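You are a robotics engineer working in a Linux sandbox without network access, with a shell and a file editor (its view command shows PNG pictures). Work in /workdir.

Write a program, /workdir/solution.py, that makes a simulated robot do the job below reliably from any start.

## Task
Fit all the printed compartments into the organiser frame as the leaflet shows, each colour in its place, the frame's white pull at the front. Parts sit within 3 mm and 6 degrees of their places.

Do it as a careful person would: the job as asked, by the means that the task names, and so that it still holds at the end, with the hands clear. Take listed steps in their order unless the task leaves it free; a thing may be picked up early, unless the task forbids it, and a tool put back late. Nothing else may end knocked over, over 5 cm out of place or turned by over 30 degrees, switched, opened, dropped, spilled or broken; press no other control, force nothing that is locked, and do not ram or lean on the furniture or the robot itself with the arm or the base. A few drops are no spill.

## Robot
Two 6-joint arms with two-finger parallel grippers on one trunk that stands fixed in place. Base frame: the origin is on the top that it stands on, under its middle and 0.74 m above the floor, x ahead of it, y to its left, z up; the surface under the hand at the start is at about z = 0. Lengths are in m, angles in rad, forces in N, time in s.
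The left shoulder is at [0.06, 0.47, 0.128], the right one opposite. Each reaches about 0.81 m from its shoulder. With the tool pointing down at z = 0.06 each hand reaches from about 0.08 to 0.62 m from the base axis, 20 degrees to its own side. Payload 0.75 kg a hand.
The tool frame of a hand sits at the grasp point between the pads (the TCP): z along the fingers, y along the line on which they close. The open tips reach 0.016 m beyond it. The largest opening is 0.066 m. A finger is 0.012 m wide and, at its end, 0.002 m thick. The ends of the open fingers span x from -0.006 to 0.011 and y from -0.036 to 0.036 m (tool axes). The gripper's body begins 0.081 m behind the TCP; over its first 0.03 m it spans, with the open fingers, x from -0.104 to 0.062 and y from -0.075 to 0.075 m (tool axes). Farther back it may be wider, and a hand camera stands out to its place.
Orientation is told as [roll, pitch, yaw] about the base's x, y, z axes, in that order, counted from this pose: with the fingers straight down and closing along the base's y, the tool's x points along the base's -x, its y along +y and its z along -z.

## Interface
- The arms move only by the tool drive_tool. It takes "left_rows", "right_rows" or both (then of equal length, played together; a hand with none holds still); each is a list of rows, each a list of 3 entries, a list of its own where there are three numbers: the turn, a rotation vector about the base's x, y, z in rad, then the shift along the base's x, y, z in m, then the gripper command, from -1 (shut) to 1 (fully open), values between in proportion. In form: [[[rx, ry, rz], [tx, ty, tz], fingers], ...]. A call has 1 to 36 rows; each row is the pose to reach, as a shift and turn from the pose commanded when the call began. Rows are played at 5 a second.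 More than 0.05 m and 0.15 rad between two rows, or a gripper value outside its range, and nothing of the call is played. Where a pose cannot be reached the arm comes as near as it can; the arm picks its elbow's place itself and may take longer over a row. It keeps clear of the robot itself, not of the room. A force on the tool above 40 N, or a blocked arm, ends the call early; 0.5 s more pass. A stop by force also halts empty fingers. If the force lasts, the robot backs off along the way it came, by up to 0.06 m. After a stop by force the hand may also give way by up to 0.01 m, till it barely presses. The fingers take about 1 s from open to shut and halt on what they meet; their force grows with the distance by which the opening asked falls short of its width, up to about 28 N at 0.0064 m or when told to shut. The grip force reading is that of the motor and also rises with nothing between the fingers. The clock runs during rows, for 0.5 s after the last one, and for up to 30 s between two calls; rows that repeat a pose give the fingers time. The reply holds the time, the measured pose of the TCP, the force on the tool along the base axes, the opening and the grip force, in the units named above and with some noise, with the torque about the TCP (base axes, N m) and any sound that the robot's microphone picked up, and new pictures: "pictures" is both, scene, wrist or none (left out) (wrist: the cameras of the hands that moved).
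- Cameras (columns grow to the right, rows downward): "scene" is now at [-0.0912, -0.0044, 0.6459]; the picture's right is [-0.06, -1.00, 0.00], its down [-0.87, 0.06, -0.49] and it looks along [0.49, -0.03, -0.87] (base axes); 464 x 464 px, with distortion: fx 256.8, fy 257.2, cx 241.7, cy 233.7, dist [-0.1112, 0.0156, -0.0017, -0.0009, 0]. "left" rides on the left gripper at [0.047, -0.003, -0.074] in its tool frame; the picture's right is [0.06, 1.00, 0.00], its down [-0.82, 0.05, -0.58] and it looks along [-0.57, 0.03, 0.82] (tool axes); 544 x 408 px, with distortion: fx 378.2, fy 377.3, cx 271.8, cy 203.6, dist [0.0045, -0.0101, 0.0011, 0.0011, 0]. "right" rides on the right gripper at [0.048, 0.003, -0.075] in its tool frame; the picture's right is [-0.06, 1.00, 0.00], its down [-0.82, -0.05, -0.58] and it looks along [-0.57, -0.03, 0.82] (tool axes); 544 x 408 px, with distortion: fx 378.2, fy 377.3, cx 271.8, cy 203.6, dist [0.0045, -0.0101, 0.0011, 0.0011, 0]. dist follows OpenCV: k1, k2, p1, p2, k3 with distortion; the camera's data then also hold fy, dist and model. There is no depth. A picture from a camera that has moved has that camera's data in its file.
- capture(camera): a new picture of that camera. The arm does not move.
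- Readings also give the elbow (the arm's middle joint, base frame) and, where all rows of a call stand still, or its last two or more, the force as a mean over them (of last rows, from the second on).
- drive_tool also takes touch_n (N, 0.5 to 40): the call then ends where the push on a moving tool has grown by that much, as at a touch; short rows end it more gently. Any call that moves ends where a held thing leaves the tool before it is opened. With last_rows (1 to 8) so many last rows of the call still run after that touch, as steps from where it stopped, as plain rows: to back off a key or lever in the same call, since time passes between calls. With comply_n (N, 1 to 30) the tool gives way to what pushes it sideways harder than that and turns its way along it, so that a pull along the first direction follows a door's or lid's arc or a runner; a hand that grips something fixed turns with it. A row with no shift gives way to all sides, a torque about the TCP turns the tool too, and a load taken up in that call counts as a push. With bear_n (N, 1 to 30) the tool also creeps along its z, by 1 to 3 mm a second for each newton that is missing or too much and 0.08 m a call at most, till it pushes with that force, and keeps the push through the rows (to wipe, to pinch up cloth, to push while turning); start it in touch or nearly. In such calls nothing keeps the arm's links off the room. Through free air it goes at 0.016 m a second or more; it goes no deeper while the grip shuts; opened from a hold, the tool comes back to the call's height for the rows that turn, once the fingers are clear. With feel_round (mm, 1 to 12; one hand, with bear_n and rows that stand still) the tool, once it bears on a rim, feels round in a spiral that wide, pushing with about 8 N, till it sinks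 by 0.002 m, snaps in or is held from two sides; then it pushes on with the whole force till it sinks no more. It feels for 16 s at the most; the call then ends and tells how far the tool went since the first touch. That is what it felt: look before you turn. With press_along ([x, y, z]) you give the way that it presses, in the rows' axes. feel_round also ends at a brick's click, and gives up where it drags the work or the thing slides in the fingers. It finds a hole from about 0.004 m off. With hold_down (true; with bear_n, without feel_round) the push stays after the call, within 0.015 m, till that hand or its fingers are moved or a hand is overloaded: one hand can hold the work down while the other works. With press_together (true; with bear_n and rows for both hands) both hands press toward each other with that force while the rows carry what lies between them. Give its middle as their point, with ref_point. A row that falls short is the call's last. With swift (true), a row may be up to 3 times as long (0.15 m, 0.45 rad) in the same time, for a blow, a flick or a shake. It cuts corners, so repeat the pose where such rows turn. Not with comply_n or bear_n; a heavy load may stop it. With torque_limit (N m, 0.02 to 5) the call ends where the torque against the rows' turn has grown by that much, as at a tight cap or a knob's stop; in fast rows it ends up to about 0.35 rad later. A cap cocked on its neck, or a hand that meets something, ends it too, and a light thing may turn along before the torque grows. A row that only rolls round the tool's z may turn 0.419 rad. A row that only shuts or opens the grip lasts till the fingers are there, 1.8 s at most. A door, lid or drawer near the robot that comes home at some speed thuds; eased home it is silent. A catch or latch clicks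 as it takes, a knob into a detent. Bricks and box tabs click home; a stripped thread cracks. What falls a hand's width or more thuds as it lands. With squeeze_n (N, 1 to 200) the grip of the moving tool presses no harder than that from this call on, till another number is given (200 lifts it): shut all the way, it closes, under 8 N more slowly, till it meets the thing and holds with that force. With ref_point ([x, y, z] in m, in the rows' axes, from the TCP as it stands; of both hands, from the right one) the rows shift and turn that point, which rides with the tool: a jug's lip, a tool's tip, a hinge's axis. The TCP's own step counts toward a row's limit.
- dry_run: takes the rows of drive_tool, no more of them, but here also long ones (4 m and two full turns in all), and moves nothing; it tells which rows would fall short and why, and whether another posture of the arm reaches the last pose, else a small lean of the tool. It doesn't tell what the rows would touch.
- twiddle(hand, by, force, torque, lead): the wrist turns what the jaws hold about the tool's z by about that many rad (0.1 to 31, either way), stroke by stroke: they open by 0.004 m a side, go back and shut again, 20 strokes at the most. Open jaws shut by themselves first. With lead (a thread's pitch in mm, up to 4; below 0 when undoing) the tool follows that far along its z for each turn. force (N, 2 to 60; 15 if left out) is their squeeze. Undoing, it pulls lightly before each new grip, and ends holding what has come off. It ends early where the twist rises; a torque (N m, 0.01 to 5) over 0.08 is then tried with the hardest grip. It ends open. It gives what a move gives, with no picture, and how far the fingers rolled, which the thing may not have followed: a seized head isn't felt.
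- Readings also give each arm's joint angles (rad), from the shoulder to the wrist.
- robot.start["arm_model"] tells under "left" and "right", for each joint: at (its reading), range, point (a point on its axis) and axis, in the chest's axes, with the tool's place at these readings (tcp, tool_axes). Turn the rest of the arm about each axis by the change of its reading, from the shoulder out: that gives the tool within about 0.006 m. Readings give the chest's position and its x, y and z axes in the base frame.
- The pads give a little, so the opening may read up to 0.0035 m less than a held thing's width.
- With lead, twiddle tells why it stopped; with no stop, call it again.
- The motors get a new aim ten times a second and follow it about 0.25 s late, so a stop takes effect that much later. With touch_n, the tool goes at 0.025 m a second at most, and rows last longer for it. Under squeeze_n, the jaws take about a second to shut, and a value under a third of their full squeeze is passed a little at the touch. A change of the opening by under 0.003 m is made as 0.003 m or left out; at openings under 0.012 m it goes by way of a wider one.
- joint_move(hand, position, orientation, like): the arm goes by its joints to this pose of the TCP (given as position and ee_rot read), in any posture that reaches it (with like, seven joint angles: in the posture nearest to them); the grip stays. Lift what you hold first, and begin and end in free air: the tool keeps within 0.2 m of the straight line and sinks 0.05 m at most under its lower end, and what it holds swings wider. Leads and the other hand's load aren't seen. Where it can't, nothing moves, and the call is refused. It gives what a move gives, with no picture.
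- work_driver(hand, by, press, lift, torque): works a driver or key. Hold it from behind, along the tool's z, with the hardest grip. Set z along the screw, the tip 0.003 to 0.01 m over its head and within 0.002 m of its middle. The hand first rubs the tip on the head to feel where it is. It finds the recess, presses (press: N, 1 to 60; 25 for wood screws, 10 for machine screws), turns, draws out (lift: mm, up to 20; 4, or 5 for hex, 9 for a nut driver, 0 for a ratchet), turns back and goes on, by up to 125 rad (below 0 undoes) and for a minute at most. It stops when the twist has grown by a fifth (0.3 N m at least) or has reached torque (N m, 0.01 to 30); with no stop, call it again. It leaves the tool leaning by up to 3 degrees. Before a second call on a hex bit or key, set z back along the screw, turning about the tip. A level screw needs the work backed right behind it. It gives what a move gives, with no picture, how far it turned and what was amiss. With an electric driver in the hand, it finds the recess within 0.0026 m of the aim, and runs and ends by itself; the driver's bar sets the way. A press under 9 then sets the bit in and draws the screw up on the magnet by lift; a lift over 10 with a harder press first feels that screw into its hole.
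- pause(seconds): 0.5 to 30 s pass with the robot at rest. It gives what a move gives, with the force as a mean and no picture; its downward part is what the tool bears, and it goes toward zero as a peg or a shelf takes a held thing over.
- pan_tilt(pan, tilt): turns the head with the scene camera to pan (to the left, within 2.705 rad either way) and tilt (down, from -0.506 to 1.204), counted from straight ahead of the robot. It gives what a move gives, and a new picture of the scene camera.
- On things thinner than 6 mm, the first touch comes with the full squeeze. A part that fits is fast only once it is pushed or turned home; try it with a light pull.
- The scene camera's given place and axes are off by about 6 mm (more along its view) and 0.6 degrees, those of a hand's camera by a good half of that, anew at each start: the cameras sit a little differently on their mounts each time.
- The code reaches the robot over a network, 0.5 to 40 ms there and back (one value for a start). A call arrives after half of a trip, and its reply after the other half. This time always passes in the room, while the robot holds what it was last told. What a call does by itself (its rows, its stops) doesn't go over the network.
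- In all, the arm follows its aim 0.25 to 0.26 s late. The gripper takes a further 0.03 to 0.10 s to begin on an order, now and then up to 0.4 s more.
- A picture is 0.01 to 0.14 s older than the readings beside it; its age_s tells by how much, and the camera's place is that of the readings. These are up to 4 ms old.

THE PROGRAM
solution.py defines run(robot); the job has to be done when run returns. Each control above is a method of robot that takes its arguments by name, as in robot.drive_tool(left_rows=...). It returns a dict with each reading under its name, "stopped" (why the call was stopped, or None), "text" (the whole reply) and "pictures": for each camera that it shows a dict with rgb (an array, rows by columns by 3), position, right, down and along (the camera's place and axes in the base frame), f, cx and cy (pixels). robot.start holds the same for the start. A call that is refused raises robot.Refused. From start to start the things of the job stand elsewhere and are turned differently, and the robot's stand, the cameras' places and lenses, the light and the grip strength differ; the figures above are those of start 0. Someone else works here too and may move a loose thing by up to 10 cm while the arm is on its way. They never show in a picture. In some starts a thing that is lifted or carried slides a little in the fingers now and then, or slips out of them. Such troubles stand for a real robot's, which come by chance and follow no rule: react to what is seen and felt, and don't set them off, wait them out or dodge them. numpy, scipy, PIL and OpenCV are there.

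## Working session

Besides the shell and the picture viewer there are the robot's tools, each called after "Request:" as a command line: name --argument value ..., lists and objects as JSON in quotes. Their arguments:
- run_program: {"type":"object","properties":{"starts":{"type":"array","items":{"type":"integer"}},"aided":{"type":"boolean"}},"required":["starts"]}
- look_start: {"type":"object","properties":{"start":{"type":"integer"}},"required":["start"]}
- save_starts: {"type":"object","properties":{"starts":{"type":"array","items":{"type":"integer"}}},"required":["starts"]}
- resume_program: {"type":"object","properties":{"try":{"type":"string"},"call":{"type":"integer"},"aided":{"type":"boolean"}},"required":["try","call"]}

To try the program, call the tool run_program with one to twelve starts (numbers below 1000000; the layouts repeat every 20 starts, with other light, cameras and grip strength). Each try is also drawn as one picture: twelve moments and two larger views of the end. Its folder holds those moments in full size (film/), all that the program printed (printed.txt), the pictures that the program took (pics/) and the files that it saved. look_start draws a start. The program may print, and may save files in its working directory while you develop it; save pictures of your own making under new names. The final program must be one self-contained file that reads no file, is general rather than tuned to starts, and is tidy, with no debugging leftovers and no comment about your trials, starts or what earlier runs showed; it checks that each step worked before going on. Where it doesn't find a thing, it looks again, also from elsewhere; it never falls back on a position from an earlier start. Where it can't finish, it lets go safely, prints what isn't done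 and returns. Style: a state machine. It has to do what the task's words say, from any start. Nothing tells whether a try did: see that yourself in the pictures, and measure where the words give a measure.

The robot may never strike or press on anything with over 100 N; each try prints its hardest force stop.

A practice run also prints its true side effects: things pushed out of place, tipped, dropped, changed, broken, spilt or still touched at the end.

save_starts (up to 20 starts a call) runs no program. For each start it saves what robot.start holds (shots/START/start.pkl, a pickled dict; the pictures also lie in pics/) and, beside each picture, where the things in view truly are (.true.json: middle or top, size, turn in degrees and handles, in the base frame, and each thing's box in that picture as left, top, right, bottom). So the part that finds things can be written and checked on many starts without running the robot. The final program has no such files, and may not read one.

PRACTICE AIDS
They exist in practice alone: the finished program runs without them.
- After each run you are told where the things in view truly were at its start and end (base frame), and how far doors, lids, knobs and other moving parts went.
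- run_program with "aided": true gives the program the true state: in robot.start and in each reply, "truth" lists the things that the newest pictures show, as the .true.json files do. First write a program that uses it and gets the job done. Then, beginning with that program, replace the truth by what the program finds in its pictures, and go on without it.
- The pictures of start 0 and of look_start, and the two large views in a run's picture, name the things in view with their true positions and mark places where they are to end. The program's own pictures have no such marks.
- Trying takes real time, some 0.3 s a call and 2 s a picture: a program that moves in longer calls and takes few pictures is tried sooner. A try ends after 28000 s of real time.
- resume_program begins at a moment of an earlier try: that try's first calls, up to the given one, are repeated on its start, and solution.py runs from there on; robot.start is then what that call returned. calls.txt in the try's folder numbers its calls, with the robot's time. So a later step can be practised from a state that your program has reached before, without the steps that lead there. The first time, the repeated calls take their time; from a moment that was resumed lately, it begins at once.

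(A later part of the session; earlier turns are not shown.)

```bash
cd /workdir && cat src/a_geometry.py src/b_vision.py
```

```text
"""Fits the printed compartments into the organiser frame, as the leaflet shows.

The head camera finds the things roughly. The hand cameras then fit edge models to them, so every
grip and every insertion is steered by the pose of the thing relative to the fingers.
"""
import cv2
import numpy as np
from scipy.spatial.transform import Rotation

MM = 0.001
DEG = np.pi / 180
inv = np.linalg.inv
norm = np.linalg.norm

# The leaflet's plan from above, the pull at its lower edge, and the order of its steps.
PLAN = ("OOTTT",
        "OYRBB",
        "WGRVA",
        "WZPAA")
STEPS = (("T", "teal"), ("O", "orange"), ("B", "blue"), ("R", "red"), ("Y", "yellow"),
         ("V", "purple"), ("G", "green"), ("W", "white"), ("P", "pink"), ("Z", "yellow"),
         ("A", "grey"))

PITCH = 45 * MM
PART_HALF = 22 * MM
PART_HEIGHT = 38 * MM
FOOT_HEIGHT = 4 * MM
FRAME_HALF = np.array([118, 95.5]) * MM
FRAME_FLOOR = 8 * MM
FRAME_HEIGHT = 28 * MM
BOARD_HEIGHT = 9 * MM
TIPPED = 55 * DEG
LEAFLET_HALF = 210 * MM
POLE_FOOT = 55 * MM
FULL_OPENING = 66 * MM
PAD = np.array([2.4, 0, 16]) * MM  # between the fingertips, in the tool frame
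DOWN = np.diag([-1.0, 1, -1, 1])  # the tool pointing straight down


# ---------------------------------------------------------------------------------- geometry

def shift(x=0.0, y=0.0, z=0.0):
    pose = np.eye(4)
    pose[:3, 3] = x, y, z
    return pose


def turn(axis, angle):
    """Rotation about the x, y or z axis (0, 1, 2)."""
    i, j = (axis + 1) % 3, (axis + 2) % 3
    pose = np.eye(4)
    pose[i, i] = pose[j, j] = np.cos(angle)
    pose[j, i], pose[i, j] = np.sin(angle), -np.sin(angle)
    return pose


def planar(x, y, yaw, z=0.0):
    return shift(x, y, z) @ turn(2, yaw)


def flat(pose):
    """The x, y and yaw of a pose."""
    return np.array([pose[0, 3], pose[1, 3], np.arctan2(pose[1, 0], pose[0, 0])])


def from_twist(twist):
    """The pose of a rotation vector and a shift."""
    pose = shift(*twist[3:])
    pose[:3, :3] = Rotation.from_rotvec(twist[:3]).as_matrix()
    return pose


def to_twist(pose):
    return np.r_[Rotation.from_matrix(pose[:3, :3]).as_rotvec(), pose[:3, 3]]


def apply(pose, points):
    return points @ pose[:3, :3].T + pose[:3, 3]


def wrap(angle):
    return (angle + np.pi) % (2 * np.pi) - np.pi


def tilt(pose):
    return np.arccos(np.clip(pose[2, 2], -1, 1))


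def grid(*axes):
    return np.stack(np.meshgrid(*axes, indexing="ij"), -1).reshape(-1, len(axes))


CUBE = grid((-1.0, 1.0), (-1.0, 1.0), (-1.0, 1.0))


class Boxes:
    """A set of boxes, each given by its pose and its half sizes."""

    def __init__(self, items=()):
        self.items = list(items)
        self.inverse = np.array([inv(pose) for pose, _ in self.items]).reshape(-1, 4, 4)
        self.half = np.array([half for _, half in self.items]).reshape(-1, 1, 3)

    def __add__(self, other):
        return Boxes(self.items + other.items)

    def at(self, pose):
        return Boxes((pose @ own, half) for own, half in self.items)

    def corners(self):
        return [apply(pose, CUBE * half) for pose, half in self.items]

    def local(self, points):
        return points @ self.inverse[:, :3, :3].transpose(0, 2, 1) + self.inverse[:, None, :3, 3]

    def distance(self, points):
        """From each point to the nearest box; negative inside of one."""
        out = np.abs(self.local(points)) - self.half
        each = norm(np.maximum(out, 0), axis=2) + np.minimum(out.max(2), 0)
        return each.min(0, initial=1.0)

    def hide(self, points, eye):
        """Which of the points cannot be seen from the eye."""
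        start = self.local(points)
        way = self.local(eye[None]) - start + 1e-12
        half = self.half - 0.15 * MM
        a, b = (-half - start) / way, (half - start) / way
        enter, leave = np.minimum(a, b).max(2), np.maximum(a, b).min(2)
        return (np.maximum(enter, 0) < np.minimum(leave, 1)).any(0)


def box(low, high):
    """A box between two corners, given in millimetres."""
    low, high = np.array(low) * MM, np.array(high) * MM
    return Boxes([(shift(*(low + high) / 2), (high - low) / 2)])


# ------------------------------------------------------------------------------------ models

# Colours as lines in the plane (log red/blue, log green/magenta), counted from neutral.
HUES = {
    "wood": ((0.33, 0.05), (0.75, 0.07)),
    "neutral": ((-0.05, 0.0), (0.06, 0.01)),
    "orange": ((0.95, -0.06), (1.2, -0.03), (1.8, 0.08), (2.9, 0.4)),
    "yellow": ((1.0, 0.35), (3.0, 1.15)),
    "red": ((0.82, -0.34), (1.25, -0.75), (1.9, -1.25)),
    "pink": ((0.45, -0.42), (0.85, -0.9)),
    "purple": ((-0.3, -0.35), (-0.8, -0.7)),
    "blue": ((-0.55, -0.06), (-1.1, 0.0), (-1.7, 0.13)),
    "teal": ((-0.45, 0.3), (-1.9, 1.0)),
    "green": ((0.15, 0.5), (-0.25, 1.2)),
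}
HUE = {name: index for index, name in enumerate(HUES)}
ANY_HUE = -1
ANY_VIEW = (-1e3, 1e3)


def edge(start, end, side, hue, step=0, view=ANY_VIEW, spacing=3.0):
    """Samples of a straight edge (mm). Its surface lies towards `side` and has the given hue.

    `step` tells if that surface is brighter (1) or darker (-1) than what lies beyond the edge.
    The edge shows only while the slope of the line of sight towards `side` is within `view`.
    """
    start, end = np.array(start, float), np.array(end, float)
    count = round(norm(end - start) / spacing)
    points = start + (np.arange(count)[:, None] + 0.5) / count * (end - start)
    rest = np.r_[(end - start) / norm(end - start), side, hue, step, view]
    return np.c_[points * MM, np.tile(rest, (count, 1))]


def contour(start, end, normal_a, normal_b, hue):
    """An edge between two faces, for the views in which just one of them shows."""
    a, b = (np.array(normal) / norm(normal) for normal in (normal_a, normal_b))
    limit = norm(a - b) / norm(a + b)
    return edge(start, end, -(a + b), hue, view=(-limit, limit))


def edges_at(pose, edges):
    rotation = pose[:3, :3].T
    return np.c_[apply(pose, edges[:, :3]), edges[:, 3:6] @ rotation, edges[:, 6:9] @ rotation,
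                 edges[:, 9:]]


INWARD, OUTWARD = (-1, 0, 0), (1, 0, 0)


class Part:
    """A compartment. Its frame lies under its middle, with the axes of the organiser frame."""

    def __init__(self, letter, colour):
        self.colour = colour
        self.hue = HUE.get(colour, HUE["neutral"])
        cells = PITCH * np.array([(column - 2, 1.5 - row) for row, line in enumerate(PLAN)
                                  for column, mark in enumerate(line) if mark == letter])
        self.slot = shift(*cells.mean(0), FRAME_FLOOR)
        self.cells = cells - cells.mean(0)
        self.symmetries = [quarter for quarter in (turn(2, k * np.pi / 2) for k in range(4))
                           if all(self.covers(quarter[:2, :2] @ cell, MM) for cell in self.cells)]
        self.body = self.core = self.walls = self.bulk = Boxes()
        edges, outline = [], []
        for cell in self.cells:
            self.body += box((-22, -22, 0), (22, 22, 38)).at(shift(*cell))
            self.core += box((-21.5, -21.5, 4), (21.5, 21.5, 38)).at(shift(*cell))
            self.walls += box((-21, -21, 4), (21, 21, 6.7)).at(shift(*cell))
            for k in range(4):
                face = planar(*cell, k * np.pi / 2)
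                shared = self.covers(cell + PITCH * face[:2, 0])
                wall, lines = self.divider() if shared else self.outer_wall()
                self.walls += wall.at(face)
                self.bulk += box((0, -19.5, 4), (22, 19.5, 38)).at(face)
                edges += [edges_at(face, line) for line in lines]
                if not shared:
                    ends = [end for end in (1, -1) if not self.covers(cell + end * PITCH * face[:2, 1])]
                    outline += [edges_at(face, line) for line in self.wall_outline(ends)]
        self.edges, self.outline = np.vstack(edges), np.vstack(outline)
        self.corners = np.vstack(self.body.corners())
        self.pose = None
        self.seated = False
        self.attempts = 0

    def covers(self, point, within=PITCH / 2):
        return np.abs(self.cells - point).max(1).min() <= within + 1e-6

    def outer_wall(self):
        return box((20, -22, 4), (22, 22, 38)), [
            edge((20, -17, 38), (20, 17, 38), OUTWARD, self.hue, 1),
            edge((22, -17, 38), (22, 17, 38), INWARD, self.hue, view=(0.02, 9)),
            edge((22, -17, 4), (22, 17, 4), INWARD, self.hue, view=(-1, -0.1))]

    def divider(self):
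        return box((21, -22, 4), (24, 22, 30)), [
            edge((21, -16, 30), (21, 16, 30), OUTWARD, self.hue, 1)]

    def wall_outline(self, ends):
        chamfer = (4, 0, -3.3)
        return [edge((22, -17, 38), (22, 17, 38), (-1, 0, -1), self.hue),
                contour((22, -17, 4), (22, 17, 4), OUTWARD, chamfer, self.hue),
                contour((18.7, -15, 0), (18.7, 15, 0), chamfer, (0, 0, -1), self.hue),
                *(contour((22, 20.2 * end, 6), (22, 20.2 * end, 36), OUTWARD, (1, end, 0), self.hue)
                  for end in ends)]

    def model(self, pose):
        """The edges and the solids of the part: its rims, or its outline if it is tipped over."""
        if tilt(pose) > TIPPED:
            return edges_at(pose, self.outline), self.bulk.at(pose)
        return edges_at(pose, self.edges), self.walls.at(pose)


class Frame:
    """The organiser frame. Its frame lies under the middle of the grid, the pull towards -y."""

    def __init__(self):
        grey, edges = HUE["neutral"], []
        self.body = box((-118, -95.5, 0), (118, 95.5, 27))
        self.pull = box((-35, -107.5, 8), (35, -95.5, 22))
        self.halo = box((-123, -100, 0), (123, 100, 28)) + box((-42, -114, 8), (42, -95, 22))
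        self.walls = self.pull + box((-118, -95.5, 0), (118, 95.5, 8))
        for k in range(4):
            side = turn(2, k * np.pi / 2)
            a, b = np.roll(FRAME_HALF, k) / MM
            self.walls += box((a - 5, -b, 0), (a, b, 25.5)).at(side)
            self.walls += box((a - 3, -b, 0), (a - 2, b, 28)).at(side)
            lines = [edge((a - 2.3, 6 - b, 28), (a - 2.3, b - 6, 28), INWARD, grey, -1, (1.2, 9)),
                     edge((a - 4.8, 8 - b, 11.5), (a - 4.8, b - 8, 11.5), INWARD, grey, 1, (0.15, 9))]
            for u, v in ((4 - b, -40), (40, b - 4)) if k == 3 else ((4 - b, b - 4),):
                lines += [edge((a, u, 3), (a, v, 3), INWARD, grey, -1, (-9, -0.1)),
                          edge((a, u, 25.5), (a, v, 25.5), INWARD, grey, -1, (0.05, 0.8))]
            edges += [edges_at(side, line) for line in lines]
            for cell in PITCH * grid(np.arange(5) - 2, np.arange(4) - 1.5):
                edges += [edges_at(shift(*cell) @ side, line) for line in (
                    edge((18.76, -16, 8), (18.76, 16, 8), OUTWARD, grey, 0, (-9, 0.6), 4),
                    edge((21.8, -16, 11.5), (21.8, 16, 11.5), OUTWARD, grey, 1, spacing=4))]
        self.edges = np.vstack(edges)
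        self.pose = None


def finger_section(back, opening):
    """The x and y limits (mm) of a finger, so many millimetres behind its tip."""
    inner = opening / MM / 2
    outer = inner + 1.75 + min(0.444 * back, 14.3 + 0.15 * back)
    return (-2.5 - 0.36 * back, 7.3 + 0.2 * back), (inner + 0.1 * back - 0.1, outer)


def finger_points(opening, backs=(0, 3, 6, 9, 12, 16, 20, 25, 32, 43, 70)):
    """Points on the finger on the tool's +y side."""
    points = []
    for back in backs:
        xs, ys = finger_section(back, opening)
        points.append(grid(np.linspace(*xs, 3), ys, [16 - back]))
    return np.vstack(points) * MM


def finger_edges(opening):
    """The outlines of both fingers, as their own camera sees them."""
    def corner(back, i, j, side):
        xs, ys = finger_section(back, opening)
        return np.array([xs[i], side * ys[j], 16 - back])

    return np.vstack([line for s in (1, -1) for line in (
        edge(corner(4, 1, 1, s), corner(36, 1, 1, s), (-1, -s, 0), ANY_HUE, -1, spacing=1.5),
        edge(corner(6, 0, 0, s), corner(54, 0, 0, s), (1, s, 0), ANY_HUE, -1, spacing=2),
        edge(corner(0, 1, 0, s) - (1, 0, 0), corner(0, 0, 0, s) + (1, 0, 0), (0, s, -1), ANY_HUE,
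             -1, spacing=0.6))])


HAND_BODY = MM * np.vstack([
    grid(np.linspace(-104, 62, 8), np.linspace(-75, 75, 7), [-81]),
    grid((-104, 0, 70), (-75, 0, 75), (-111, -150))])


def hand_points(opening):
    finger = finger_points(opening)
    return np.vstack([finger, finger * (1, -1, 1), HAND_BODY])


LEAFLET = box((0, -210, 0), (30, 210, 300)).at(turn(1, 27 * DEG))  # from its lower edge
TABLE = box((-200, -1000, -50), (1000, 1000, 0))
POLE = box((-30, -30, 0), (30, 30, 700))
ARM_FEET = box((-50, 370, 0), (160, 570, 30)) + box((-50, -570, 0), (160, -370, 30))
BOARD = box((-150, -130, 0), (150, 130, 9))
BOARD_EDGES = np.vstack([
    edges_at(turn(2, k * np.pi / 2), edge((a, -b, 9), (a, b, 9), INWARD, HUE["wood"], 1))
    for k, (a, b) in enumerate(2 * [(150, 130), (130, 150)])])


# ------------------------------------------------------------------------------------ vision

CHROMA_LOW, CHROMA_STEP, CHROMA_BINS = -3.5, 0.02, 350


def hue_distances():
    """For each hue, its distance from every bin of the chroma plane."""
    tables = []
    for line in HUES.values():
        image = np.ones((CHROMA_BINS, CHROMA_BINS), np.uint8)
        bins = np.round((np.array(line) - CHROMA_LOW) / CHROMA_STEP).astype(np.int32)
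        cv2.polylines(image, [bins], False, 0)
        tables.append(cv2.distanceTransform(image, cv2.DIST_L2, 5) * CHROMA_STEP)
    return np.array(tables)


HUE_DISTANCE = hue_distances()


class Fit:
    """The outcome of fitting edges: a motion of the model and how well the picture backs it."""

    def __init__(self, motion, support=0.0, count=0, spread=np.full(6, np.inf)):
        self.motion, self.support, self.count, self.spread = motion, support, count, spread

    def good(self, support=0.45):
        return self.support >= support and self.count >= 20

    def complete(self):
        """Whether the picture fixes all six degrees of freedom by itself."""
        return self.good(0.55) and (self.spread < np.repeat((0.3 * DEG, 0.6 * MM), 3)).all()


class Picture:
    """A picture with its camera's pose. `hidden` are convex point sets that block the view."""

    def __init__(self, shot, pose, hidden=(), neutral=None):
        self.shot, self.pose = shot, pose
        rgb = shot["rgb"].astype(np.float32)
        self.tone = cv2.GaussianBlur(np.sqrt(rgb), (0, 0), 0.7)
        self.clear = np.ones(rgb.shape[:2], np.uint8)
        for points in hidden:
            self.mask(points)
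        log = np.log(cv2.GaussianBlur(rgb, (0, 0), 0.8) + 6)
        self.chroma = np.dstack([log[..., 0] - log[..., 2],
                                 log[..., 1] - (log[..., 0] + log[..., 2]) / 2])
        self.light = log.mean(2)
        self.neutral = self.find_neutral() if neutral is None else neutral
        bins = np.round((self.chroma - self.neutral - CHROMA_LOW) / CHROMA_STEP).astype(int)
        self.bins = tuple(np.clip(bins, 0, CHROMA_BINS - 1).transpose(2, 0, 1)[::-1])
        self.hues = HUE_DISTANCE.argmin(0).astype(np.uint8)[self.bins]
        wood = self.light[(self.hues == HUE["wood"]) & (self.clear > 0)]
        self.light -= np.percentile(wood if wood.size > 500 else self.light, 70)

    def project(self, points):
        """The pixels of points; far outside of the picture for those that it cannot show."""
        x, y, z = apply(inv(self.pose), points).T
        x, y = x / np.maximum(z, MM), y / np.maximum(z, MM)
        k1, k2, p1, p2, _ = self.shot["dist"]
        r = np.minimum(x * x + y * y, 2.5)
        gain = 1 + k1 * r + k2 * r * r
        return np.c_[
            self.shot["f"] * (x * gain + 2 * p1 * x * y + p2 * (r + 2 * x * x)) + self.shot["cx"],
            self.shot["fy"] * (y * gain + 2 * p2 * x * y + p1 * (r + 2 * y * y)) + self.shot["cy"]]

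    @staticmethod
    def sample(image, pixels, method=cv2.INTER_LINEAR):
        return cv2.remap(image, pixels.astype(np.float32), None, method)

    def silhouette(self, points, margin=0):
        """The pixels that a convex body covers."""
        image = np.zeros_like(self.clear)
        depth = (points - self.pose[:3, 3]) @ self.pose[:3, 2] - 20 * MM
        ahead, behind = np.flatnonzero(depth > 0), np.flatnonzero(depth <= 0)
        if not len(ahead):
            return image
        a, b = grid(ahead, behind).T
        cuts = points[a] + (points[b] - points[a]) * (depth[a] / (depth[a] - depth[b]))[:, None]
        pixels = self.project(np.vstack([points[ahead], cuts]))
        outline = cv2.convexHull(np.clip(pixels, -3e4, 3e4).round().astype(np.int32))
        return cv2.polylines(cv2.fillConvexPoly(image, outline, 1), [outline], True, 1, 2 * margin + 1)

    def covered(self, boxes):
        return sum(map(self.silhouette, boxes.corners()), np.zeros_like(self.clear)) > 0

    def mask(self, points, margin=2):
        self.clear &= 1 - self.silhouette(points, margin)

    def keep(self, points):
        self.clear &= self.silhouette(points)

    def find_neutral(self):
        """The camera's colour cast, from the dark grey frame in the middle of the table."""
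        pixels = self.project(grid(np.linspace(0.15, 0.5, 100), np.linspace(-0.2, 0.2, 100), [0]))
        clear, light, chroma = (self.sample(image, pixels[None], cv2.INTER_NEAREST)[0]
                                for image in (self.clear, self.light, self.chroma))
        pale = (clear > 0) & (np.abs(chroma) < (0.5, 0.2)).all(1)
        dark = pale & (light < np.percentile(self.light, 90) - 0.6)
        return np.median(chroma[dark], 0) if dark.sum() > 50 else np.zeros(2)

    def likeness(self, colour):
        """From -1 to 1 for each pixel: how much it looks like that colour."""
        hue = HUE.get(colour, HUE["neutral"])
        lead = np.delete(HUE_DISTANCE, hue, 0).min(0) - HUE_DISTANCE[hue]
        score = np.clip(lead[self.bins] / 0.15, -1, 1)
        if colour == "white":
            score = np.minimum(score, np.clip((self.light + 0.95) / 0.25, 0, 1))
        elif colour == "grey":
            score = np.minimum(score, np.clip((-0.3 - self.light) / 0.3, 0, 1))
        return score.astype(np.float32)

    def top_view(self, score, middle, radius, step):
        """A square map of the score on the level plane through `middle`, indexed [y, x]."""
        axis = np.arange(-round(radius / step), round(radius / step) + 1) * step
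        points = grid(axis, axis, [0])[:, (1, 0, 2)] + middle
        pixels = self.project(points).reshape(len(axis), len(axis), 2)
        return self.sample(score * self.clear, pixels), axis

    def peaks(self, score, middle, radius, size, count):
        """Where the score is highest over patches of about that size."""
        step = 4 * MM
        view, axis = self.top_view(score, middle, radius, step)
        view = cv2.GaussianBlur(np.maximum(view, 0), (0, 0), size / step / 3)
        found = []
        while len(found) < count and view.max() > 0.12:
            place = cv2.minMaxLoc(view)[3]
            found.append(middle[:2] + axis[list(place)])
            cv2.circle(view, place, round(size / step), 0, -1)
        return found

    def search(self, score, body, guess, reach, sweep):
        """Slides and turns a body's silhouette over the score. Returns its pose and the match.

        The match is 1 where the score is full inside of the silhouette and least around it.
        """
        corners = body.corners()
        size = norm(np.vstack(corners)[:, :2], axis=1).max()
        eye, pose = self.pose[:3, 3], guess
        for step, turn_step in ((size / 16, 8 * DEG), (size / 32, 3 * DEG), (size / 50, DEG)):
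            middle = apply(pose, np.vstack(corners)).mean(0)
            ring = max(2, round(6 * MM / step))
            half = round((size + 40 * MM) / step) + ring
            slide = round(reach / step)
            view, _ = self.top_view(score, middle, (half + slide) * step, step)
            results = []
            for angle in turn_step * np.arange(-(sweep // turn_step), sweep // turn_step + 1):
                turned = shift(*pose[:3, 3]) @ turn(2, angle) @ shift(*-pose[:3, 3]) @ pose
                inside = np.zeros((2 * half + 1,) * 2, np.float32)
                for points in corners:
                    rays = apply(turned, points) - eye
                    cast = eye[:2] + rays[:, :2] * (middle[2] - eye[2]) / rays[:, 2:]
                    pixels = np.round(((cast - middle[:2]) / step + half) * 16).astype(np.int32)
                    cv2.fillConvexPoly(inside, cv2.convexHull(pixels), 1, shift=4)
                around = 0.3 * (cv2.dilate(inside, np.ones((2 * ring + 1,) * 2, np.uint8)) - inside)
                response = cv2.matchTemplate(view, inside - around, cv2.TM_CCORR) - around.sum()
                _, total, _, place = cv2.minMaxLoc(response)
                results.append((total, shift(*(np.array(place) - slide) * step) @ turned,
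                                total / max(inside.sum(), 1)))
            _, pose, match = max(results, key=lambda result: result[0])
            reach, sweep = max(4 * step, reach / 3), 1.6 * turn_step
        return pose, match

    def on_level(self, pose, level):
        """A part's pose, moved along the line of sight till it is at that level."""
        sight = pose[:3, 3] + (0, 0, PART_HEIGHT / 2) - self.pose[:3, 3]
        return shift(*sight * (level - pose[2, 3]) / sight[2]) @ pose

    def mean(self, score, points):
        """The mean score at those of the points that are in clear view, and their number."""
        if not len(points):
            return 0.0, 0
        pixels = self.project(points)[None]
        seen = self.sample(self.clear, pixels, cv2.INTER_NEAREST) > 0
        return self.sample(score, pixels)[seen].sum() / max(seen.sum(), 1), seen.sum()

    def visible(self, edges, solids):
        eye = self.pose[:3, 3]
        sight = eye - edges[:, :3]
        upward = np.cross(edges[:, 3:6], edges[:, 6:9])
        slope = (sight * edges[:, 6:9]).sum(1) / np.abs((sight * upward).sum(1))
        pixels = self.project(edges[:, :3])
        keep = ((slope > edges[:, 11]) & (slope < edges[:, 12]) & (pixels > 4).all(1)
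                & (pixels < np.array(self.clear.shape[::-1]) - 5).all(1))
        columns, rows = pixels[keep].astype(int).T
        edges = edges[keep][self.clear[rows, columns] > 0]
        return edges[~solids.hide(edges[:, :3], eye)]

    def crossings(self, edges, pixels, normals, width):
        """Along each edge's normal: for every offset, the nearest fitting step and its weight."""
        offsets = np.arange(-2 * width, 2 * width + 1) / 2
        line = np.arange(-2 * width - 20, 2 * width + 21) / 2
        spots = pixels[:, None] + line[:, None] * normals[:, None]
        along = normals[:, None, ::-1] * (1, -1)
        tone = sum(self.sample(self.tone, spots + k * along, cv2.INTER_CUBIC)
                   for k in (-2, 0, 2)) / 3
        change = tone[:, 22:-18] - tone[:, 18:-22]
        strength = np.where(edges[:, 10:11] == 0, norm(change, axis=2),
                            change.sum(2) * edges[:, 10:11] / np.sqrt(3))
        matches = self.sample(self.hues, spots, cv2.INTER_NEAREST) == edges[:, 9:10]
        within, beyond = (np.any([matches[:, 20 + k:20 + k + len(offsets)] for k in ks], 0)
                          for ks in ((3, 6, 10, 15, 20), (-4, -8)))
        hue_fits = (edges[:, 9:10] == ANY_HUE) | within | (beyond & (edges[:, 10:11] == 1))
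        before, after = np.roll(strength, 1, 1), np.roll(strength, -1, 1)
        peak = (strength > before) & (strength >= after) & (strength > 0.25) & hue_fits
        peak[:, [0, -1]] = False
        exact = offsets + (after - before) / 4 / np.maximum(2 * strength - before - after, 1e-6)
        index = np.arange(len(offsets))
        left = np.maximum.accumulate(np.where(peak, index, -1000), 1)
        right = np.minimum.accumulate(np.where(peak, index, 1000)[:, ::-1], 1)[:, ::-1]
        nearest = np.clip(np.where(index - left < right - index, left, right), 0, index[-1])
        weight = peak * np.clip((strength - 0.15) / 0.45, 0, 1)
        return (np.take_along_axis(exact * peak, nearest, 1),
                np.take_along_axis(weight, nearest, 1))

    def fit(self, edges, solids, pivot, sigma, blockers=Boxes()):
        """Moves a model onto the picture's edges, from many starts around where it is expected.

        `sigma` is how far it may turn and shift, in the axes of `pivot`. The model's own `solids`
        move with it, the `blockers` do not.
        """
        random = np.random.default_rng(0)
        sigma = np.maximum(sigma, 1e-6)
        state = np.zeros(6)

        def motion(scaled):
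            return pivot @ from_twist(scaled * sigma) @ inv(pivot)

        for starts, scatter, windows in ((400, 1.2, (6, 4, 3, 2, 1.4, 1)), (80, 0.3, (3, 2, 1.4, 1)),
                                         (1, 0.0, (1.4, 1, 0.8, 0.8))):
            moved = motion(state)
            seen = self.visible(edges_at(moved, edges), solids.at(moved) + blockers)
            if len(seen) < 20:
                return Fit(np.eye(4))
            points = seen[:, :3]
            pixels = self.project(points)
            normals = (self.project(points + 1e-4 * seen[:, 3:6]) - pixels)[:, ::-1] * (1, -1)
            normals /= norm(normals, axis=1)[:, None]
            towards = self.project(points + 1e-4 * seen[:, 6:9]) - pixels
            normals *= np.sign((towards * normals).sum(1))[:, None]
            slopes = np.stack([
                ((self.project(apply(motion(state + nudge) @ inv(moved), points)) - pixels)
                 * normals).sum(1) / 1e-3 for nudge in 1e-3 * np.eye(6)], 1)
            width = int(np.clip(2.5 * scatter * norm(slopes, axis=1).max(), 4, 60))
            nearest, strength = self.crossings(seen, pixels, normals, width)
            squares = (slopes[:, :, None] * slopes[:, None]).reshape(-1, 36)
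            steps = random.normal(0, scatter, (starts, 6)) * random.uniform(0.3, 1, (starts, 1))
            steps[0] = 0
            rows = np.arange(len(seen))
            for window in windows:
                offsets = steps @ slopes.T
                columns = np.clip((2 * (offsets + width) + 0.5).astype(int), 0, 4 * width)
                misses = nearest[rows, columns] - offsets
                weights = strength[rows, columns] * np.exp(-0.5 * (misses / window) ** 2)
                stiffness = (weights @ squares).reshape(-1, 6, 6) / window ** 2
                pull = (weights * misses) @ slopes / window ** 2 - 2 * (state + steps)
                steps = steps + np.linalg.solve(stiffness + 2 * np.eye(6), pull[..., None])[..., 0]
            best = np.argmax(weights.sum(1) - ((state + steps) ** 2).sum(1))
            state = state + steps[best]
        spread = sigma * np.sqrt(np.diag(inv(stiffness[best] + 1e-6 * np.eye(6))))
        return Fit(motion(state), weights[best].mean(), weights[best].sum(), spread)


def sigmas(turns, shifts):
    """Six spreads from degrees and millimetres; single numbers hold for all three axes."""
    return np.r_[np.ones(3) * turns * DEG, np.ones(3) * shifts * MM]


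def camera_pose(shot):
    pose = shift(*shot["position"])
    pose[:3, :3] = Rotation.from_matrix(np.c_[shot["right"], shot["down"], shot["along"]]).as_matrix()
    return pose
```

```bash
cd /workdir && cat src/c_arm.py src/d_plan.py
```

```text
# -------------------------------------------------------------------------------------- arms

UPPER_ARM = np.array([0.05955, 0, 0.3])
FOREARM = 0.3
WRIST_TO_TCP = 0.1997
FLANGE = turn(1, np.pi / 2)
JOINT_LOW = np.array([-1.335, -1.7, 0.4, -2.9, 0.2, -3.0])
JOINT_HIGH = np.array([1.335, 1.2, 3.0, 2.9, 2.15, 3.0])
JOINT_RESERVE = np.array([0.03, 0.03, 0.15, 0.1, 0.1, 0.17])  # kept free for corrections
MAX_ROWS = 36


class Setback(Exception):
    """A step did not work out; the job goes on from a new survey."""


class Arm:
    """One arm: its kinematics, what the pictures tell of its errors, and its motions."""

    def __init__(self, robot, name):
        self.robot, self.name = robot, name
        self.side = 1 if name == "left" else -1
        self.shoulder = np.array([0.06, 0.47 * self.side, 0.128])
        self.read(robot.start)
        self.restart()
        self.mount = inv(self.reading) @ camera_pose(robot.start["pictures"][name])
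        self.calibrated = False
        self.neutral = None
        self.opening = FULL_OPENING
        self.frame = None  # the frame's pose, as this hand last saw it
        self.offset = np.eye(4)  # from the head camera's view of things to this hand's
        # Kalman filter of the joints' zero errors and of the places of the things seen. The first
        # joint's error turns all things alike, so it neither shows nor matters.
        self.estimate = np.zeros(6)
        self.covariance = np.diag(np.square(np.array([0, 1.5, 1.5, 2, 2, 3]) * DEG))
        self.landmarks = {}
        self.last_view = np.zeros(3)

    def links(self, joints):
        """The poses of the elbow, the wrist and the tool."""
        elbow = shift(*self.shoulder) @ turn(2, joints[0]) @ turn(1, joints[1]) @ shift(*UPPER_ARM)
        wrist = elbow @ turn(1, joints[2] - np.pi / 2) @ shift(FOREARM)
        tool = wrist @ turn(0, joints[3]) @ turn(1, joints[4]) @ turn(0, joints[5])
        return elbow, wrist, tool @ shift(WRIST_TO_TCP) @ FLANGE

    def forward(self, joints):
        return self.links(joints)[2]

    def inverse(self, pose):
        """The joints for a pose; beyond the reach, those of the stretched arm."""
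        x, y, z = pose[:3, 3] - WRIST_TO_TCP * pose[:3, 2] - self.shoulder
        upper, crank = norm(UPPER_ARM), np.arctan2(UPPER_ARM[0], UPPER_ARM[2])
        span = np.clip(norm((x, y, z)), 0.05, upper + FOREARM - 1e-6)
        swing = np.arctan2(y, x)
        lift = (np.arctan2(np.hypot(x, y), z) - crank
                - np.arccos((upper ** 2 + span ** 2 - FOREARM ** 2) / (2 * upper * span)))
        bend = (np.pi + crank
                - np.arccos((upper ** 2 + FOREARM ** 2 - span ** 2) / (2 * upper * FOREARM)))
        rest = (turn(2, swing) @ turn(1, lift + bend - np.pi / 2)).T[:3, :3] @ (pose @ FLANGE.T)[:3, :3]
        return np.array([swing, lift, bend, np.arctan2(rest[1, 0], -rest[2, 0]),
                         np.arccos(np.clip(rest[0, 0], -1, 1)), np.arctan2(rest[0, 1], rest[0, 2])])

    @property
    def pose(self):
        """Where the tool truly is, as far as is known."""
        return self.forward(self.joints + self.estimate[:6])

    def solve(self, pose):
        """The joint readings that bring the tool to a pose."""
        return self.inverse(pose) - self.estimate[:6]

    def reaches(self, *poses, reserve=True):
        joints = np.array([self.solve(pose) for pose in poses])
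        if reserve:
            low, high = JOINT_LOW + JOINT_RESERVE, JOINT_HIGH - JOINT_RESERVE
        else:
            low = np.minimum(JOINT_LOW, self.joints - 0.005)
            high = np.maximum(JOINT_HIGH, self.joints + 0.005)
        return bool(((joints > low) & (joints < high)).all())

    def learn(self, picture, thing, seen, level):
        """Improves the joints' zero errors by the sight of a thing that stands at that level.

        Returns the thing's pose by the new errors; the picture's pose follows them, too.
        """
        if norm(self.reading[:3, 3] - self.last_view) < 20 * MM:
            return seen
        self.last_view = self.reading[:3, 3]
        relative = inv(self.pose) @ seen
        if thing not in self.landmarks:
            self.landmarks[thing] = len(self.estimate)
            self.estimate = np.r_[self.estimate, flat(seen)]
            self.covariance = np.pad(self.covariance, (0, 3))
            self.covariance[-3:, -3:] = np.eye(3)
        place = self.landmarks[thing] + np.arange(3)

        def miss(state):
            sight = self.forward(self.joints + state[:6]) @ relative
            return to_twist(inv(planar(*state[place], level)) @ sight)

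        for moved in (False, True):
            if moved:
                self.estimate[place] = flat(seen)
                self.covariance[place] = self.covariance[:, place] = 0
                self.covariance[place, place] = 1
            error = miss(self.estimate)
            slopes = np.zeros((6, len(self.estimate)))
            for k in np.r_[:6, place]:
                slopes[:, k] = (miss(self.estimate + 1e-5 * np.eye(slopes.shape[1])[k]) - error) / 1e-5
            spread = inv(slopes @ self.covariance @ slopes.T + np.diag(sigmas(0.4, 1.3) ** 2))
            if error @ spread @ error < 25:
                gain = self.covariance @ slopes.T @ spread
                self.estimate -= gain @ error
                self.covariance -= gain @ slopes @ self.covariance
                break
        picture.pose = self.pose @ self.mount
        return self.pose @ relative

    def read(self, reply):
        self.reading = shift(*reply[self.name + "_position"])
        self.reading[:3, :3] = Rotation.from_euler("xyz", reply[self.name + "_ee_rot"]).as_matrix()
        self.reading = self.reading @ DOWN
        self.joints = self.inverse(self.reading)
        self.width = reply[self.name + "_width"]

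    def restart(self):
        """Takes the present pose as the commanded one."""
        self.command = self.reading
        self.aim = self.joints  # the command without its lead against friction
        self.lead = np.zeros(6)  # from -1 to 1: the way that each joint went last
        self.trail = np.zeros(3), np.eye(4)  # how far the tool rests off its aim

    def between(self, start, end, count):
        """Joints along a way on which the wrist goes straight and a held thing stays level."""
        a, b = (self.forward(joints) @ shift(z=-WRIST_TO_TCP) for joints in (start, end))
        yaw = (end - start) @ (1, 0, 0, 0, 0, -1)
        rest = to_twist(turn(2, -yaw) @ b @ inv(a)) * (1, 1, 1, 0, 0, 0)
        for share in np.arange(1, count + 1) / count:
            pose = turn(2, share * yaw) @ from_twist(share * rest) @ a
            pose[:3, 3] = a[:3, 3] + share * (b - a)[:3, 3]
            pose[2, 3] += WRIST_TO_TCP * (a[2, 2] + share * (b - a)[2, 2] - pose[2, 2])
            joints = self.inverse(pose @ shift(z=WRIST_TO_TCP))
            roll = start[5] + share * (end - start)[5]
            joints[5] = np.clip(roll + wrap(joints[5] - roll), JOINT_LOW[5], JOINT_HIGH[5])
            yield joints

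    def commands(self, pose, stride):
        """The commands that lead to a pose. Each joint is led by the width of its friction."""
        goal = shift(*-self.trail[0]) @ self.forward(self.solve(pose)) @ inv(self.trail[1])
        start, end = self.aim, self.inverse(goal)
        change = to_twist(inv(self.forward(start)) @ goal)
        rolled = abs((end - start) @ (1, 0, 0, 0, 0, -1))
        count = int(max(norm(change[3:]) / stride, max(norm(change[:3]), rolled) / 0.11)) + 1
        for joints in self.between(start, end, count):
            self.lead = np.clip(self.lead + (joints - self.aim) / 0.002, -1, 1)
            self.aim = joints
            radius = norm(self.forward(joints)[:2, 3] - self.shoulder[:2])
            friction = np.array([3, 5.5 + 16 * radius, 7.5, 3, 5, 3]) * 1e-3
            yield self.forward(joints + friction * self.lead)

    def play(self, commands, pictures="none"):
        """Sends the commands as rows, in as many calls as it takes."""
        poses = [self.command]
        for command in commands:
            last = poses[-1]
            change = to_twist(inv(last) @ command)
            count = int(max(norm(change[3:]) / 0.047, norm(change[:3]) / 0.14)) + 1
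            poses += [last @ from_twist(change * (k + 1) / count) for k in range(count)]
        fingers = 2 * self.opening / FULL_OPENING - 1
        while len(poses) > 1:
            rows = []
            for pose in poses[1:MAX_ROWS + 1]:
                turned = to_twist(pose @ inv(self.command))[:3]
                if norm(turned) > 2.8:
                    break
                rows.append([turned.tolist(), (pose - self.command)[:3, 3].tolist(), fingers])
            poses = poses[len(rows):]
            reply = self.robot.drive_tool(**{self.name + "_rows": rows},
                                          pictures=pictures if len(poses) == 1 else "none")
            self.command = poses[0]
            self.read(reply)
            if reply["stopped"] or "out of reach" in reply["text"]:
                self.restart()
                raise Setback(f"the {self.name} arm stopped: {reply['stopped'] or 'out of reach'}")
        return reply

    def move(self, *poses, stride=30 * MM, free=True, look=False):
        """Goes through the poses. `free` tells that the hand will touch nothing at the end."""
        if not self.reaches(*poses, reserve=False):
            raise Setback(f"a pose is out of the {self.name} arm's reach")
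        commands = [command for pose in poses for command in self.commands(pose, stride)]
        reply = self.play(commands + commands[-1:], "wrist" if look else "none")
        if free:
            aimed = self.forward(self.aim)
            turned = inv(aimed) @ self.reading
            turned[:3, 3] = 0
            self.trail = (self.reading - aimed)[:3, 3], turned
        return self.picture(reply) if look else None

    def ease(self, pose):
        """Comes to a pose always from the same side, so that friction acts alike, and looks."""
        swing = turn(2, self.solve(pose)[0] + np.pi / 2)[:2, 0]
        before = shift(*5 * MM * swing, 14 * MM) @ pose
        return self.move(before, before, before, pose, stride=8 * MM, look=True)

    def set_fingers(self, opening):
        self.opening = opening
        self.play([self.command] * 2)

    def picture(self, reply=None):
        shot = (reply or self.robot.capture(camera=self.name))["pictures"][self.name]
        if not self.calibrated and self.width > FULL_OPENING - MM:
            self.calibrate(shot)
        finger = finger_points(self.width, (0, 43, 62))
        hidden = [apply(self.pose, finger * (1, side, 1)) for side in (1, -1)]
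        return Picture(shot, self.pose @ self.mount, hidden, self.neutral)

    def calibrate(self, shot):
        """Finds the camera's true place on its mount from the outlines of the open fingers."""
        picture, edges = Picture(shot, self.mount, neutral=np.zeros(2)), finger_edges(self.width)
        results = []
        for guess in grid((0, 6, -6), (0, 6, -6), (4, -4)) * MM:
            picture.pose = shift(*guess) @ self.mount
            fit = picture.fit(edges, Boxes(), shift(*picture.pose[:3, 3]), sigmas(0.35, (3, 3, 4)))
            results.append((fit.support, inv(fit.motion) @ picture.pose))
        support, mount = max(results, key=lambda result: result[0])
        if support > 0.75:
            self.mount, self.calibrated = mount, True

    def outlines(self):
        """Convex point sets that together cover the arm."""
        elbow, wrist, tool = self.links(self.joints)
        ball = 45 * MM * CUBE
        spots = self.shoulder * (1, 1, 0), self.shoulder, elbow[:3, 3], wrist[:3, 3]
        return ([np.vstack([a + ball, b + ball]) for a, b in zip(spots, spots[1:])]
                + [np.vstack([apply(tool, hand_points(self.width)), wrist[:3, 3] + ball])])


# ---------------------------------------------------------------------------------- planning

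GRIP_DEPTH = 13 * MM
GRIP_OPENINGS = (66 * MM, 56 * MM)
RELEASE_GAP = 11 * MM
PINCH_OPENING = 24 * MM
PINCH_HEIGHT = 15 * MM
CARRY_LEVEL = 80 * MM  # of the underside of a carried part
HOVER_LEVEL = 44 * MM  # of a part above its seat
ENTRY_LEVEL = 25 * MM
ENTRY_MARGIN = 3 * MM
# The tilt, the shift towards the wall and the level, by which a part enters a tight place.
TILTED_ENTRY = [(14 * DEG, -2 * MM, HOVER_LEVEL), (14 * DEG, -2 * MM, 29.5 * MM),
                *np.linspace((14 * DEG, 2 * MM, 27 * MM), (0, 2 * MM, ENTRY_LEVEL), 12)]
LEANS = np.array([0, 8, -8, 16, -16, 24, -24]) * DEG
MAX_SLANT = 52 * DEG  # of the tool, from the vertical
VIEW_SPOTS = np.array([(-10, 45, 0), (-10, -45, 0), (60, 0, 0), (100, 0, 0), (125, 0, 0)]) * MM
FRAME_HOME = np.array([0.28, -0.01, -np.pi / 2])


def fingertips_at(x, y, z, yaw, lean=0.0):
    """The tool's pose with its fingertips at a point, leaning about the line they close on."""
    return planar(x, y, yaw, z) @ turn(1, lean) @ DOWN @ shift(*-PAD)


def raised(pose, height):
    return shift(z=height) @ pose


def drawn_back(tool, distance):
    return tool @ shift(z=-distance)


def slant(tool):
    return tilt(tool @ DOWN)


def clearance(obstacles, pose, points):
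    return obstacles.distance(apply(pose, points)).min()


def resting(part, place, rotation):
    """The pose of a part that is turned so, with its middle over a place and its lowest corner on it."""
    corners = apply(rotation, part.corners)
    return shift(*place - np.r_[corners[:, :2].mean(0), corners[:, 2].min()]) @ rotation


def fallen_poses(part, place):
    """The ways in which a part may lie that has come to rest on something, or on its side."""
    for angle, step, lifts in ((0, 360, (0, 19, 38)), (18, 45, [5]), (38, 45, (0, 20)),
                               (62, 22.5, [0]), (90, 22.5, (0, 15)), (180, 360, [0])):
        axes = np.arange(0, 360 / len(part.symmetries), step)
        for axis, yaw, lift in grid(axes, (0, 90, 180, 270), lifts) * (DEG, DEG, MM):
            rotation = turn(2, yaw + axis) @ turn(0, angle * DEG) @ turn(2, -axis)
            yield resting(part, place + (0, 0, lift), rotation)


def grip_spots(part):
    """Places and directions in which the fingers span the part's width on flat walls."""
    for yaw in np.arange(4) * np.pi / 2:
        along, across = turn(2, yaw)[:2, :2].T
        spots = {tuple(np.round(cell + offset * along, 4)) for cell in part.cells
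                 for offset in np.arange(-3, 4) * 7.5 * MM}
        for spot in map(np.array, sorted(spots)):
            ends = spot - 12 * MM * along, spot + 12 * MM * along
            if all(part.covers(end) and not part.covers(end + PITCH * across)
                   and not part.covers(end - PITCH * across) for end in ends):
                yield np.r_[spot, PART_HEIGHT - GRIP_DEPTH], yaw, abs(spot @ along)


def spanning_grips(part):
    """Grips across one of the part's cells from any side, each with its span and its cost."""
    for cell in part.cells:
        ways = [(turn(0, angle), PART_HEIGHT) for angle in (np.pi / 2, -np.pi / 2)]
        for yaw in np.arange(4) * np.pi / 2:
            if not any(part.covers(cell + side * PITCH * turn(2, yaw)[:2, 1]) for side in (1, -1)):
                ways.append((turn(2, yaw), 2 * PART_HALF))
        for way, span in ways:
            for lean, offset, aside in grid(np.arange(0, 360, 12), (5, 12), (0, 10, -10)):
                grip = (shift(*cell, PART_HEIGHT / 2) @ way @ turn(1, lean * DEG)
                        @ fingertips_at(aside * MM, 0, offset * MM, 0))
                if part.core.distance(apply(grip, PAD[None]))[0] < -6 * MM:
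                    yield grip, span, 0.2 * offset + 0.05 * abs(aside) + 0.05 * norm(cell) / MM


def pinching_grips(part):
    """Grips on one of the part's walls or dividers, each with its span and its cost."""
    for yaw in np.arange(4) * np.pi / 2:
        along, across = turn(2, yaw)[:2, :2].T
        for cell in part.cells:
            for side, offset, lean in grid((1, -1), (0, 7, -7, 13, -13), np.arange(-4, 5) * 14):
                shared = part.covers(cell + side * PITCH * across)
                distance, height = (22.5, 19) if shared else (21, 26)
                spot = cell + (side * distance * across + offset * along) * MM
                grip = fingertips_at(*spot, height * MM, yaw, lean * DEG)
                yield grip, 2.5 * MM, 4 + 0.05 * norm(spot) / MM


def release_height(part_in_slot, grip, obstacles):
    """How far above its seat the part has to be let go, for the fingers to touch nothing."""
    points = np.vstack([hand_points(2 * PART_HALF), hand_points(2 * PART_HALF + RELEASE_GAP)])
    for height in np.arange(0, 23) * MM:
        if clearance(obstacles, part_in_slot @ shift(z=height) @ grip, points) > 1.2 * MM:
            return height
    return np.inf


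def entry_ways(part, slot, neighbours):
    """Ways from just above the neighbours' rims to between them, as the part's offsets from its seat.

    A neighbour tips when its rim is pressed, so the part keeps away from it. Between two of them
    it goes in tilted, one lower edge first, and straightens up along the wall on that side.
    """
    middles = apply(slot, np.insert(part.cells, 2, PART_HEIGHT / 2, 1))
    sides = [turn(2, k * np.pi / 2) for k in range(4)]
    taken = [neighbours.distance(middles + PITCH * (slot @ side)[:3, 0]).min() < 0 for side in sides]
    away = shift(*-ENTRY_MARGIN * sum(side[:3, 0] * hemmed for side, hemmed in zip(sides, taken)))
    tight = [side for k, side in enumerate(sides) if taken[k] and taken[k - 2]]
    ways = []
    for side in sorted(tight, key=lambda side: -(slot @ side)[:3, 0] @ slot[:3, 3]):
        hinge = side @ shift((part.corners @ side[:3, 0]).max(), 0, FOOT_HEIGHT)
        ways.append([away @ hinge @ shift(across, 0, level) @ turn(1, angle) @ inv(hinge)
                     for angle, across, level in TILTED_ENTRY])
    return ways + [[raised(away, HOVER_LEVEL), raised(away, ENTRY_LEVEL)]]


def blind_spots(frame, tool):
    """How many of the places that the hand's camera sees past its load lie outside of the frame."""
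    spots = apply(inv(frame) @ planar(*flat(tool @ DOWN)), VIEW_SPOTS)
    return (np.abs(spots[:, :2]) > FRAME_HALF).any(1).sum()


class Grasp:
    """A way to take a part: the tool's pose on it, the opening before, and the width it holds.

    `symmetry` is the part's turn in its slot; without one, the part is only set down elsewhere.
    """

    def __init__(self, cost, arm, grip, opening, span=2 * PART_HALF, symmetry=None):
        self.cost, self.arm, self.grip, self.opening = cost, arm, grip, opening
        self.span, self.symmetry = span, symmetry


def can_lift(arm, tool):
    return slant(tool) < MAX_SLANT and arm.reaches(tool, drawn_back(tool, 50 * MM),
                                                   raised(tool, CARRY_LEVEL - FRAME_FLOOR))


def crowding(part, pose, grip, opening, obstacles):
    """The cost of having little room for the open hand; infinite where there is none."""
    points = hand_points(opening)
    room = clearance(obstacles, pose @ grip, points)
    if room < -2 * MM or clearance(part.walls, grip, points) < 3 * MM:
        return np.inf
    return max(0, 10 - room / MM) ** 2 * 0.05


def plan_grasp(arm, part, pose, frame, around_part, around_slot):
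    """The best way for an arm to take a part from its pose to its slot, or None."""
    slot, options = frame @ part.slot, []
    for spot, yaw, imbalance in grip_spots(part):
        for lean in LEANS:
            grip = fingertips_at(*spot, yaw, lean)
            if not can_lift(arm, pose @ grip):
                continue
            for symmetry in part.symmetries:
                target = slot @ symmetry @ grip
                if arm.reaches(target, raised(target, CARRY_LEVEL - FRAME_FLOOR)):
                    rolls = np.array([arm.solve(pose @ grip)[5], arm.solve(target)[5]])
                    cost = (imbalance / MM * 0.1 + abs(lean) / DEG * 0.1
                            + 0.2 * np.ptp(rolls) + 0.15 * np.abs(rolls).sum()
                            + 0.25 * blind_spots(frame, target))
                    options.append((cost, grip, symmetry))
    best = Grasp(np.inf, arm, None, None)
    for cost, grip, symmetry in sorted(options, key=lambda option: option[0]):
        if cost > best.cost:
            break
        cost += release_height(slot @ symmetry, grip, around_slot) / MM * 0.08
        for opening in GRIP_OPENINGS:
            total = (cost + crowding(part, pose, grip, opening, around_part)
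                     + (FULL_OPENING - opening) / MM * 0.05)
            if total < best.cost:
                best = Grasp(total, arm, grip, opening, symmetry=symmetry)
    return best if best.cost < np.inf else None


def plan_rescue(arm, part, pose, obstacles):
    """The best way to take a part that is tipped or hemmed in, to set it down elsewhere, or None."""
    best = Grasp(np.inf, arm, None, None)
    for grip, span, cost in (*spanning_grips(part), *pinching_grips(part)):
        cost += (slant(grip) * 0.1 + slant(pose @ grip) ** 2 / DEG * 0.003) / DEG
        if cost < best.cost and can_lift(arm, pose @ grip):
            for rank, gap in enumerate((22 * MM, 13 * MM)):
                total = cost + 0.5 * rank + crowding(part, pose, grip, span + gap, obstacles)
                if total < best.cost:
                    best = Grasp(total, arm, grip, span + gap, span)
    return best if best.cost < np.inf else None


def free_places(part, obstacles, boards, near):
    """Level places with room around them for the part, the best first."""
    step = 5 * MM
    xs, ys = np.arange(0.02, 0.62, step), np.arange(-0.64, 0.64, step)
    room = obstacles.distance(grid(xs, ys, [20 * MM]))
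    tall = Boxes((pose, half + (0, 0, 1)) for pose, half in boards.items)
    to_edge = np.abs(tall.distance(grid(xs, ys, [0])))
    room = np.minimum(room, to_edge + 20 * MM).reshape(len(xs), len(ys))
    places = grid(np.arange(0.14, 0.5, 0.02), np.arange(-0.52, 0.53, 0.02),
                  np.arange(0, 360 / len(part.symmetries), 30) * DEG)
    outline = (part.cells[:, None] + grid((-1, 0, 1), (-1, 0, 1)) * PART_HALF).reshape(-1, 2)
    costs = []
    for place in places:
        cells = (outline @ planar(*place)[:2, :2].T + place[:2] - (xs[0], ys[0])) / step
        gap = room[tuple(np.round(cells).astype(int).T)].min() / MM
        costs.append(max(0, 50 - gap) ** 2 * 0.01 + norm(place[:2] - near) / MM * 0.01)
    return places[np.argsort(costs)[:np.sum(np.array(costs) < 16)]]


def plan_set_down(arm, part, held, place, obstacles):
    """The tool's pose that stands the held part at a place, as upright as can be, or None.

    From a tilt of up to 45 degrees, the part settles on its feet by itself.
    """
    grip, points = inv(held), hand_points(FULL_OPENING)
    axis = np.cross(grip[:3, 2], (0, 0, -1)) + (1e-9, 0, 0)
    least = max(0, slant(grip) - MAX_SLANT + 2 * DEG)
    for angle in np.arange(least, max(least, 32 * DEG) + DEG, 14 * DEG):
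        for symmetry in part.symmetries:
            tipped = from_twist(np.r_[angle * axis / norm(axis), 0, 0, 0])
            tool = resting(part, place[:3, 3], turn(2, flat(place)[2]) @ symmetry @ tipped) @ grip
            if can_lift(arm, tool) and clearance(obstacles, tool, points) > 8 * MM:
                return tool
    return None


def viewpoint(arm, target, distance, yaw, obstacles):
    """A pose from which the hand's camera has the target in mid-picture, near a wanted yaw."""
    points = hand_points(FULL_OPENING)
    choices = grid(np.arange(-6, 6) * 30, (0, 12, 24, -12, 35), (1, 0.8)) * (DEG, DEG, 1)
    for swing, lean, share in sorted(choices, key=lambda c: abs(c[0]) + 2 * abs(c[1]) - 4 * c[2]):
        pose = planar(*target[:2], yaw + swing, target[2]) @ turn(1, lean) @ DOWN
        pose = pose @ shift(*share * distance * np.array([0.52, 0, -0.85])) @ shift(-0.048, 0, 0.075)
        if (arm.reaches(pose) and pose[2, 3] > CARRY_LEVEL + 15 * MM
                and clearance(obstacles, pose, points) > 25 * MM):
            return pose
    raise Setback(f"the {arm.name} hand finds no place to look from")


def plan_slide(frame, obstacles):
    """Poses along which the frame slides between the obstacles to its home, pull to the front."""
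    step = 5 * MM
    xs, ys = np.arange(-0.1, 0.75, step), np.arange(-0.45, 0.45, step)
    floor = grid(xs, ys, [4 * MM])
    room = np.minimum(obstacles.distance(floor), norm(floor[:, :2], axis=1) - POLE_FOOT)
    room = room.reshape(len(xs), len(ys)).astype(np.float32)
    x, y, yaw = flat(frame.pose)
    sweep = wrap(FRAME_HOME[2] - yaw)
    yaws = yaw + sweep * np.r_[np.zeros(20), np.linspace(0, 1, int(abs(sweep) / 0.06) + 2),
                               np.ones(12)]
    outline = cv2.convexHull(np.float32(np.vstack((frame.body + frame.pull).corners())[:, :2]))[:, 0]
    moves = grid(range(-2, 3), range(-2, 3))
    total = np.full(room.shape, np.inf)
    total[round((x - xs[0]) / step), round((y - ys[0]) / step)] = 0
    origins = []
    for angle in yaws:
        footprint = np.zeros((71, 71), np.uint8)
        corners = (outline @ turn(2, angle)[:2, :2].T)[:, ::-1] / step + 35
        cv2.fillConvexPoly(footprint, np.round(corners * 16).astype(np.int32), 1, shift=4)
        squeeze = np.maximum(15 - cv2.erode(room, footprint) / MM, 0) ** 2 * 0.02
        arrivals = np.array([np.roll(total, move, (0, 1)) + 0.1 * norm(move) ** 2 for move in moves])
        origins.append(arrivals.argmin(0))
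        total = arrivals.min(0) + squeeze
    astray = np.hypot(xs[:, None] - FRAME_HOME[0], ys - FRAME_HOME[1]) / MM
    cell = np.array(np.unravel_index(np.argmin(total + 0.3 * astray), room.shape))
    way = []
    for angle, origin in zip(yaws[::-1], origins[::-1]):
        place = xs[cell[0]], ys[cell[1]], angle
        if not way or place != way[-1]:
            way.append(place)
        cell = cell - moves[origin[tuple(cell)]]
    return [planar(*place) for place in way[::-1]]


def frame_pinches():
    """Poses of the tool on the frame's wall, beside each cell of the border."""
    for k in range(4):
        a, b = np.roll(FRAME_HALF, k)
        for along in np.arange(-b + 28 * MM, b - 27 * MM, PITCH / 2):
            for yaw in (np.pi / 2, -np.pi / 2):
                for lean in LEANS[:5]:
                    grip = fingertips_at(a - 2.5 * MM, along, PINCH_HEIGHT, yaw, lean)
                    yield turn(2, k * np.pi / 2) @ grip, abs(along) / MM * 0.01 + abs(lean) / DEG * 0.05


def plan_pinch(arms, way, contents, surroundings):
    """The arm and the grip that take the frame farthest along a way, and how many poses far."""
    open_hand, shut_hand = hand_points(PINCH_OPENING), hand_points(5 * MM)
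    best = np.inf, None, None, 0
    for grip, cost in frame_pinches():
        if (clearance(contents, grip, open_hand) < 4 * MM
                or clearance(surroundings, way[0] @ grip, open_hand) < 8 * MM):
            continue
        for arm in arms:
            count, roll = 0, arm.solve(way[0] @ grip)[5]
            for pose in (place @ grip for place in way):
                last_roll, roll = roll, arm.solve(pose)[5]
                if (not arm.reaches(pose, raised(pose, 70 * MM)) or abs(roll - last_roll) > 1
                        or clearance(surroundings, pose, shut_hand) < 8 * MM):
                    break
                count += 1
            total = cost + len(way) - count + 0.1 * abs(roll)
            if count > 1 and total < best[0]:
                best = total, arm, grip, count
    return best[1:]
```

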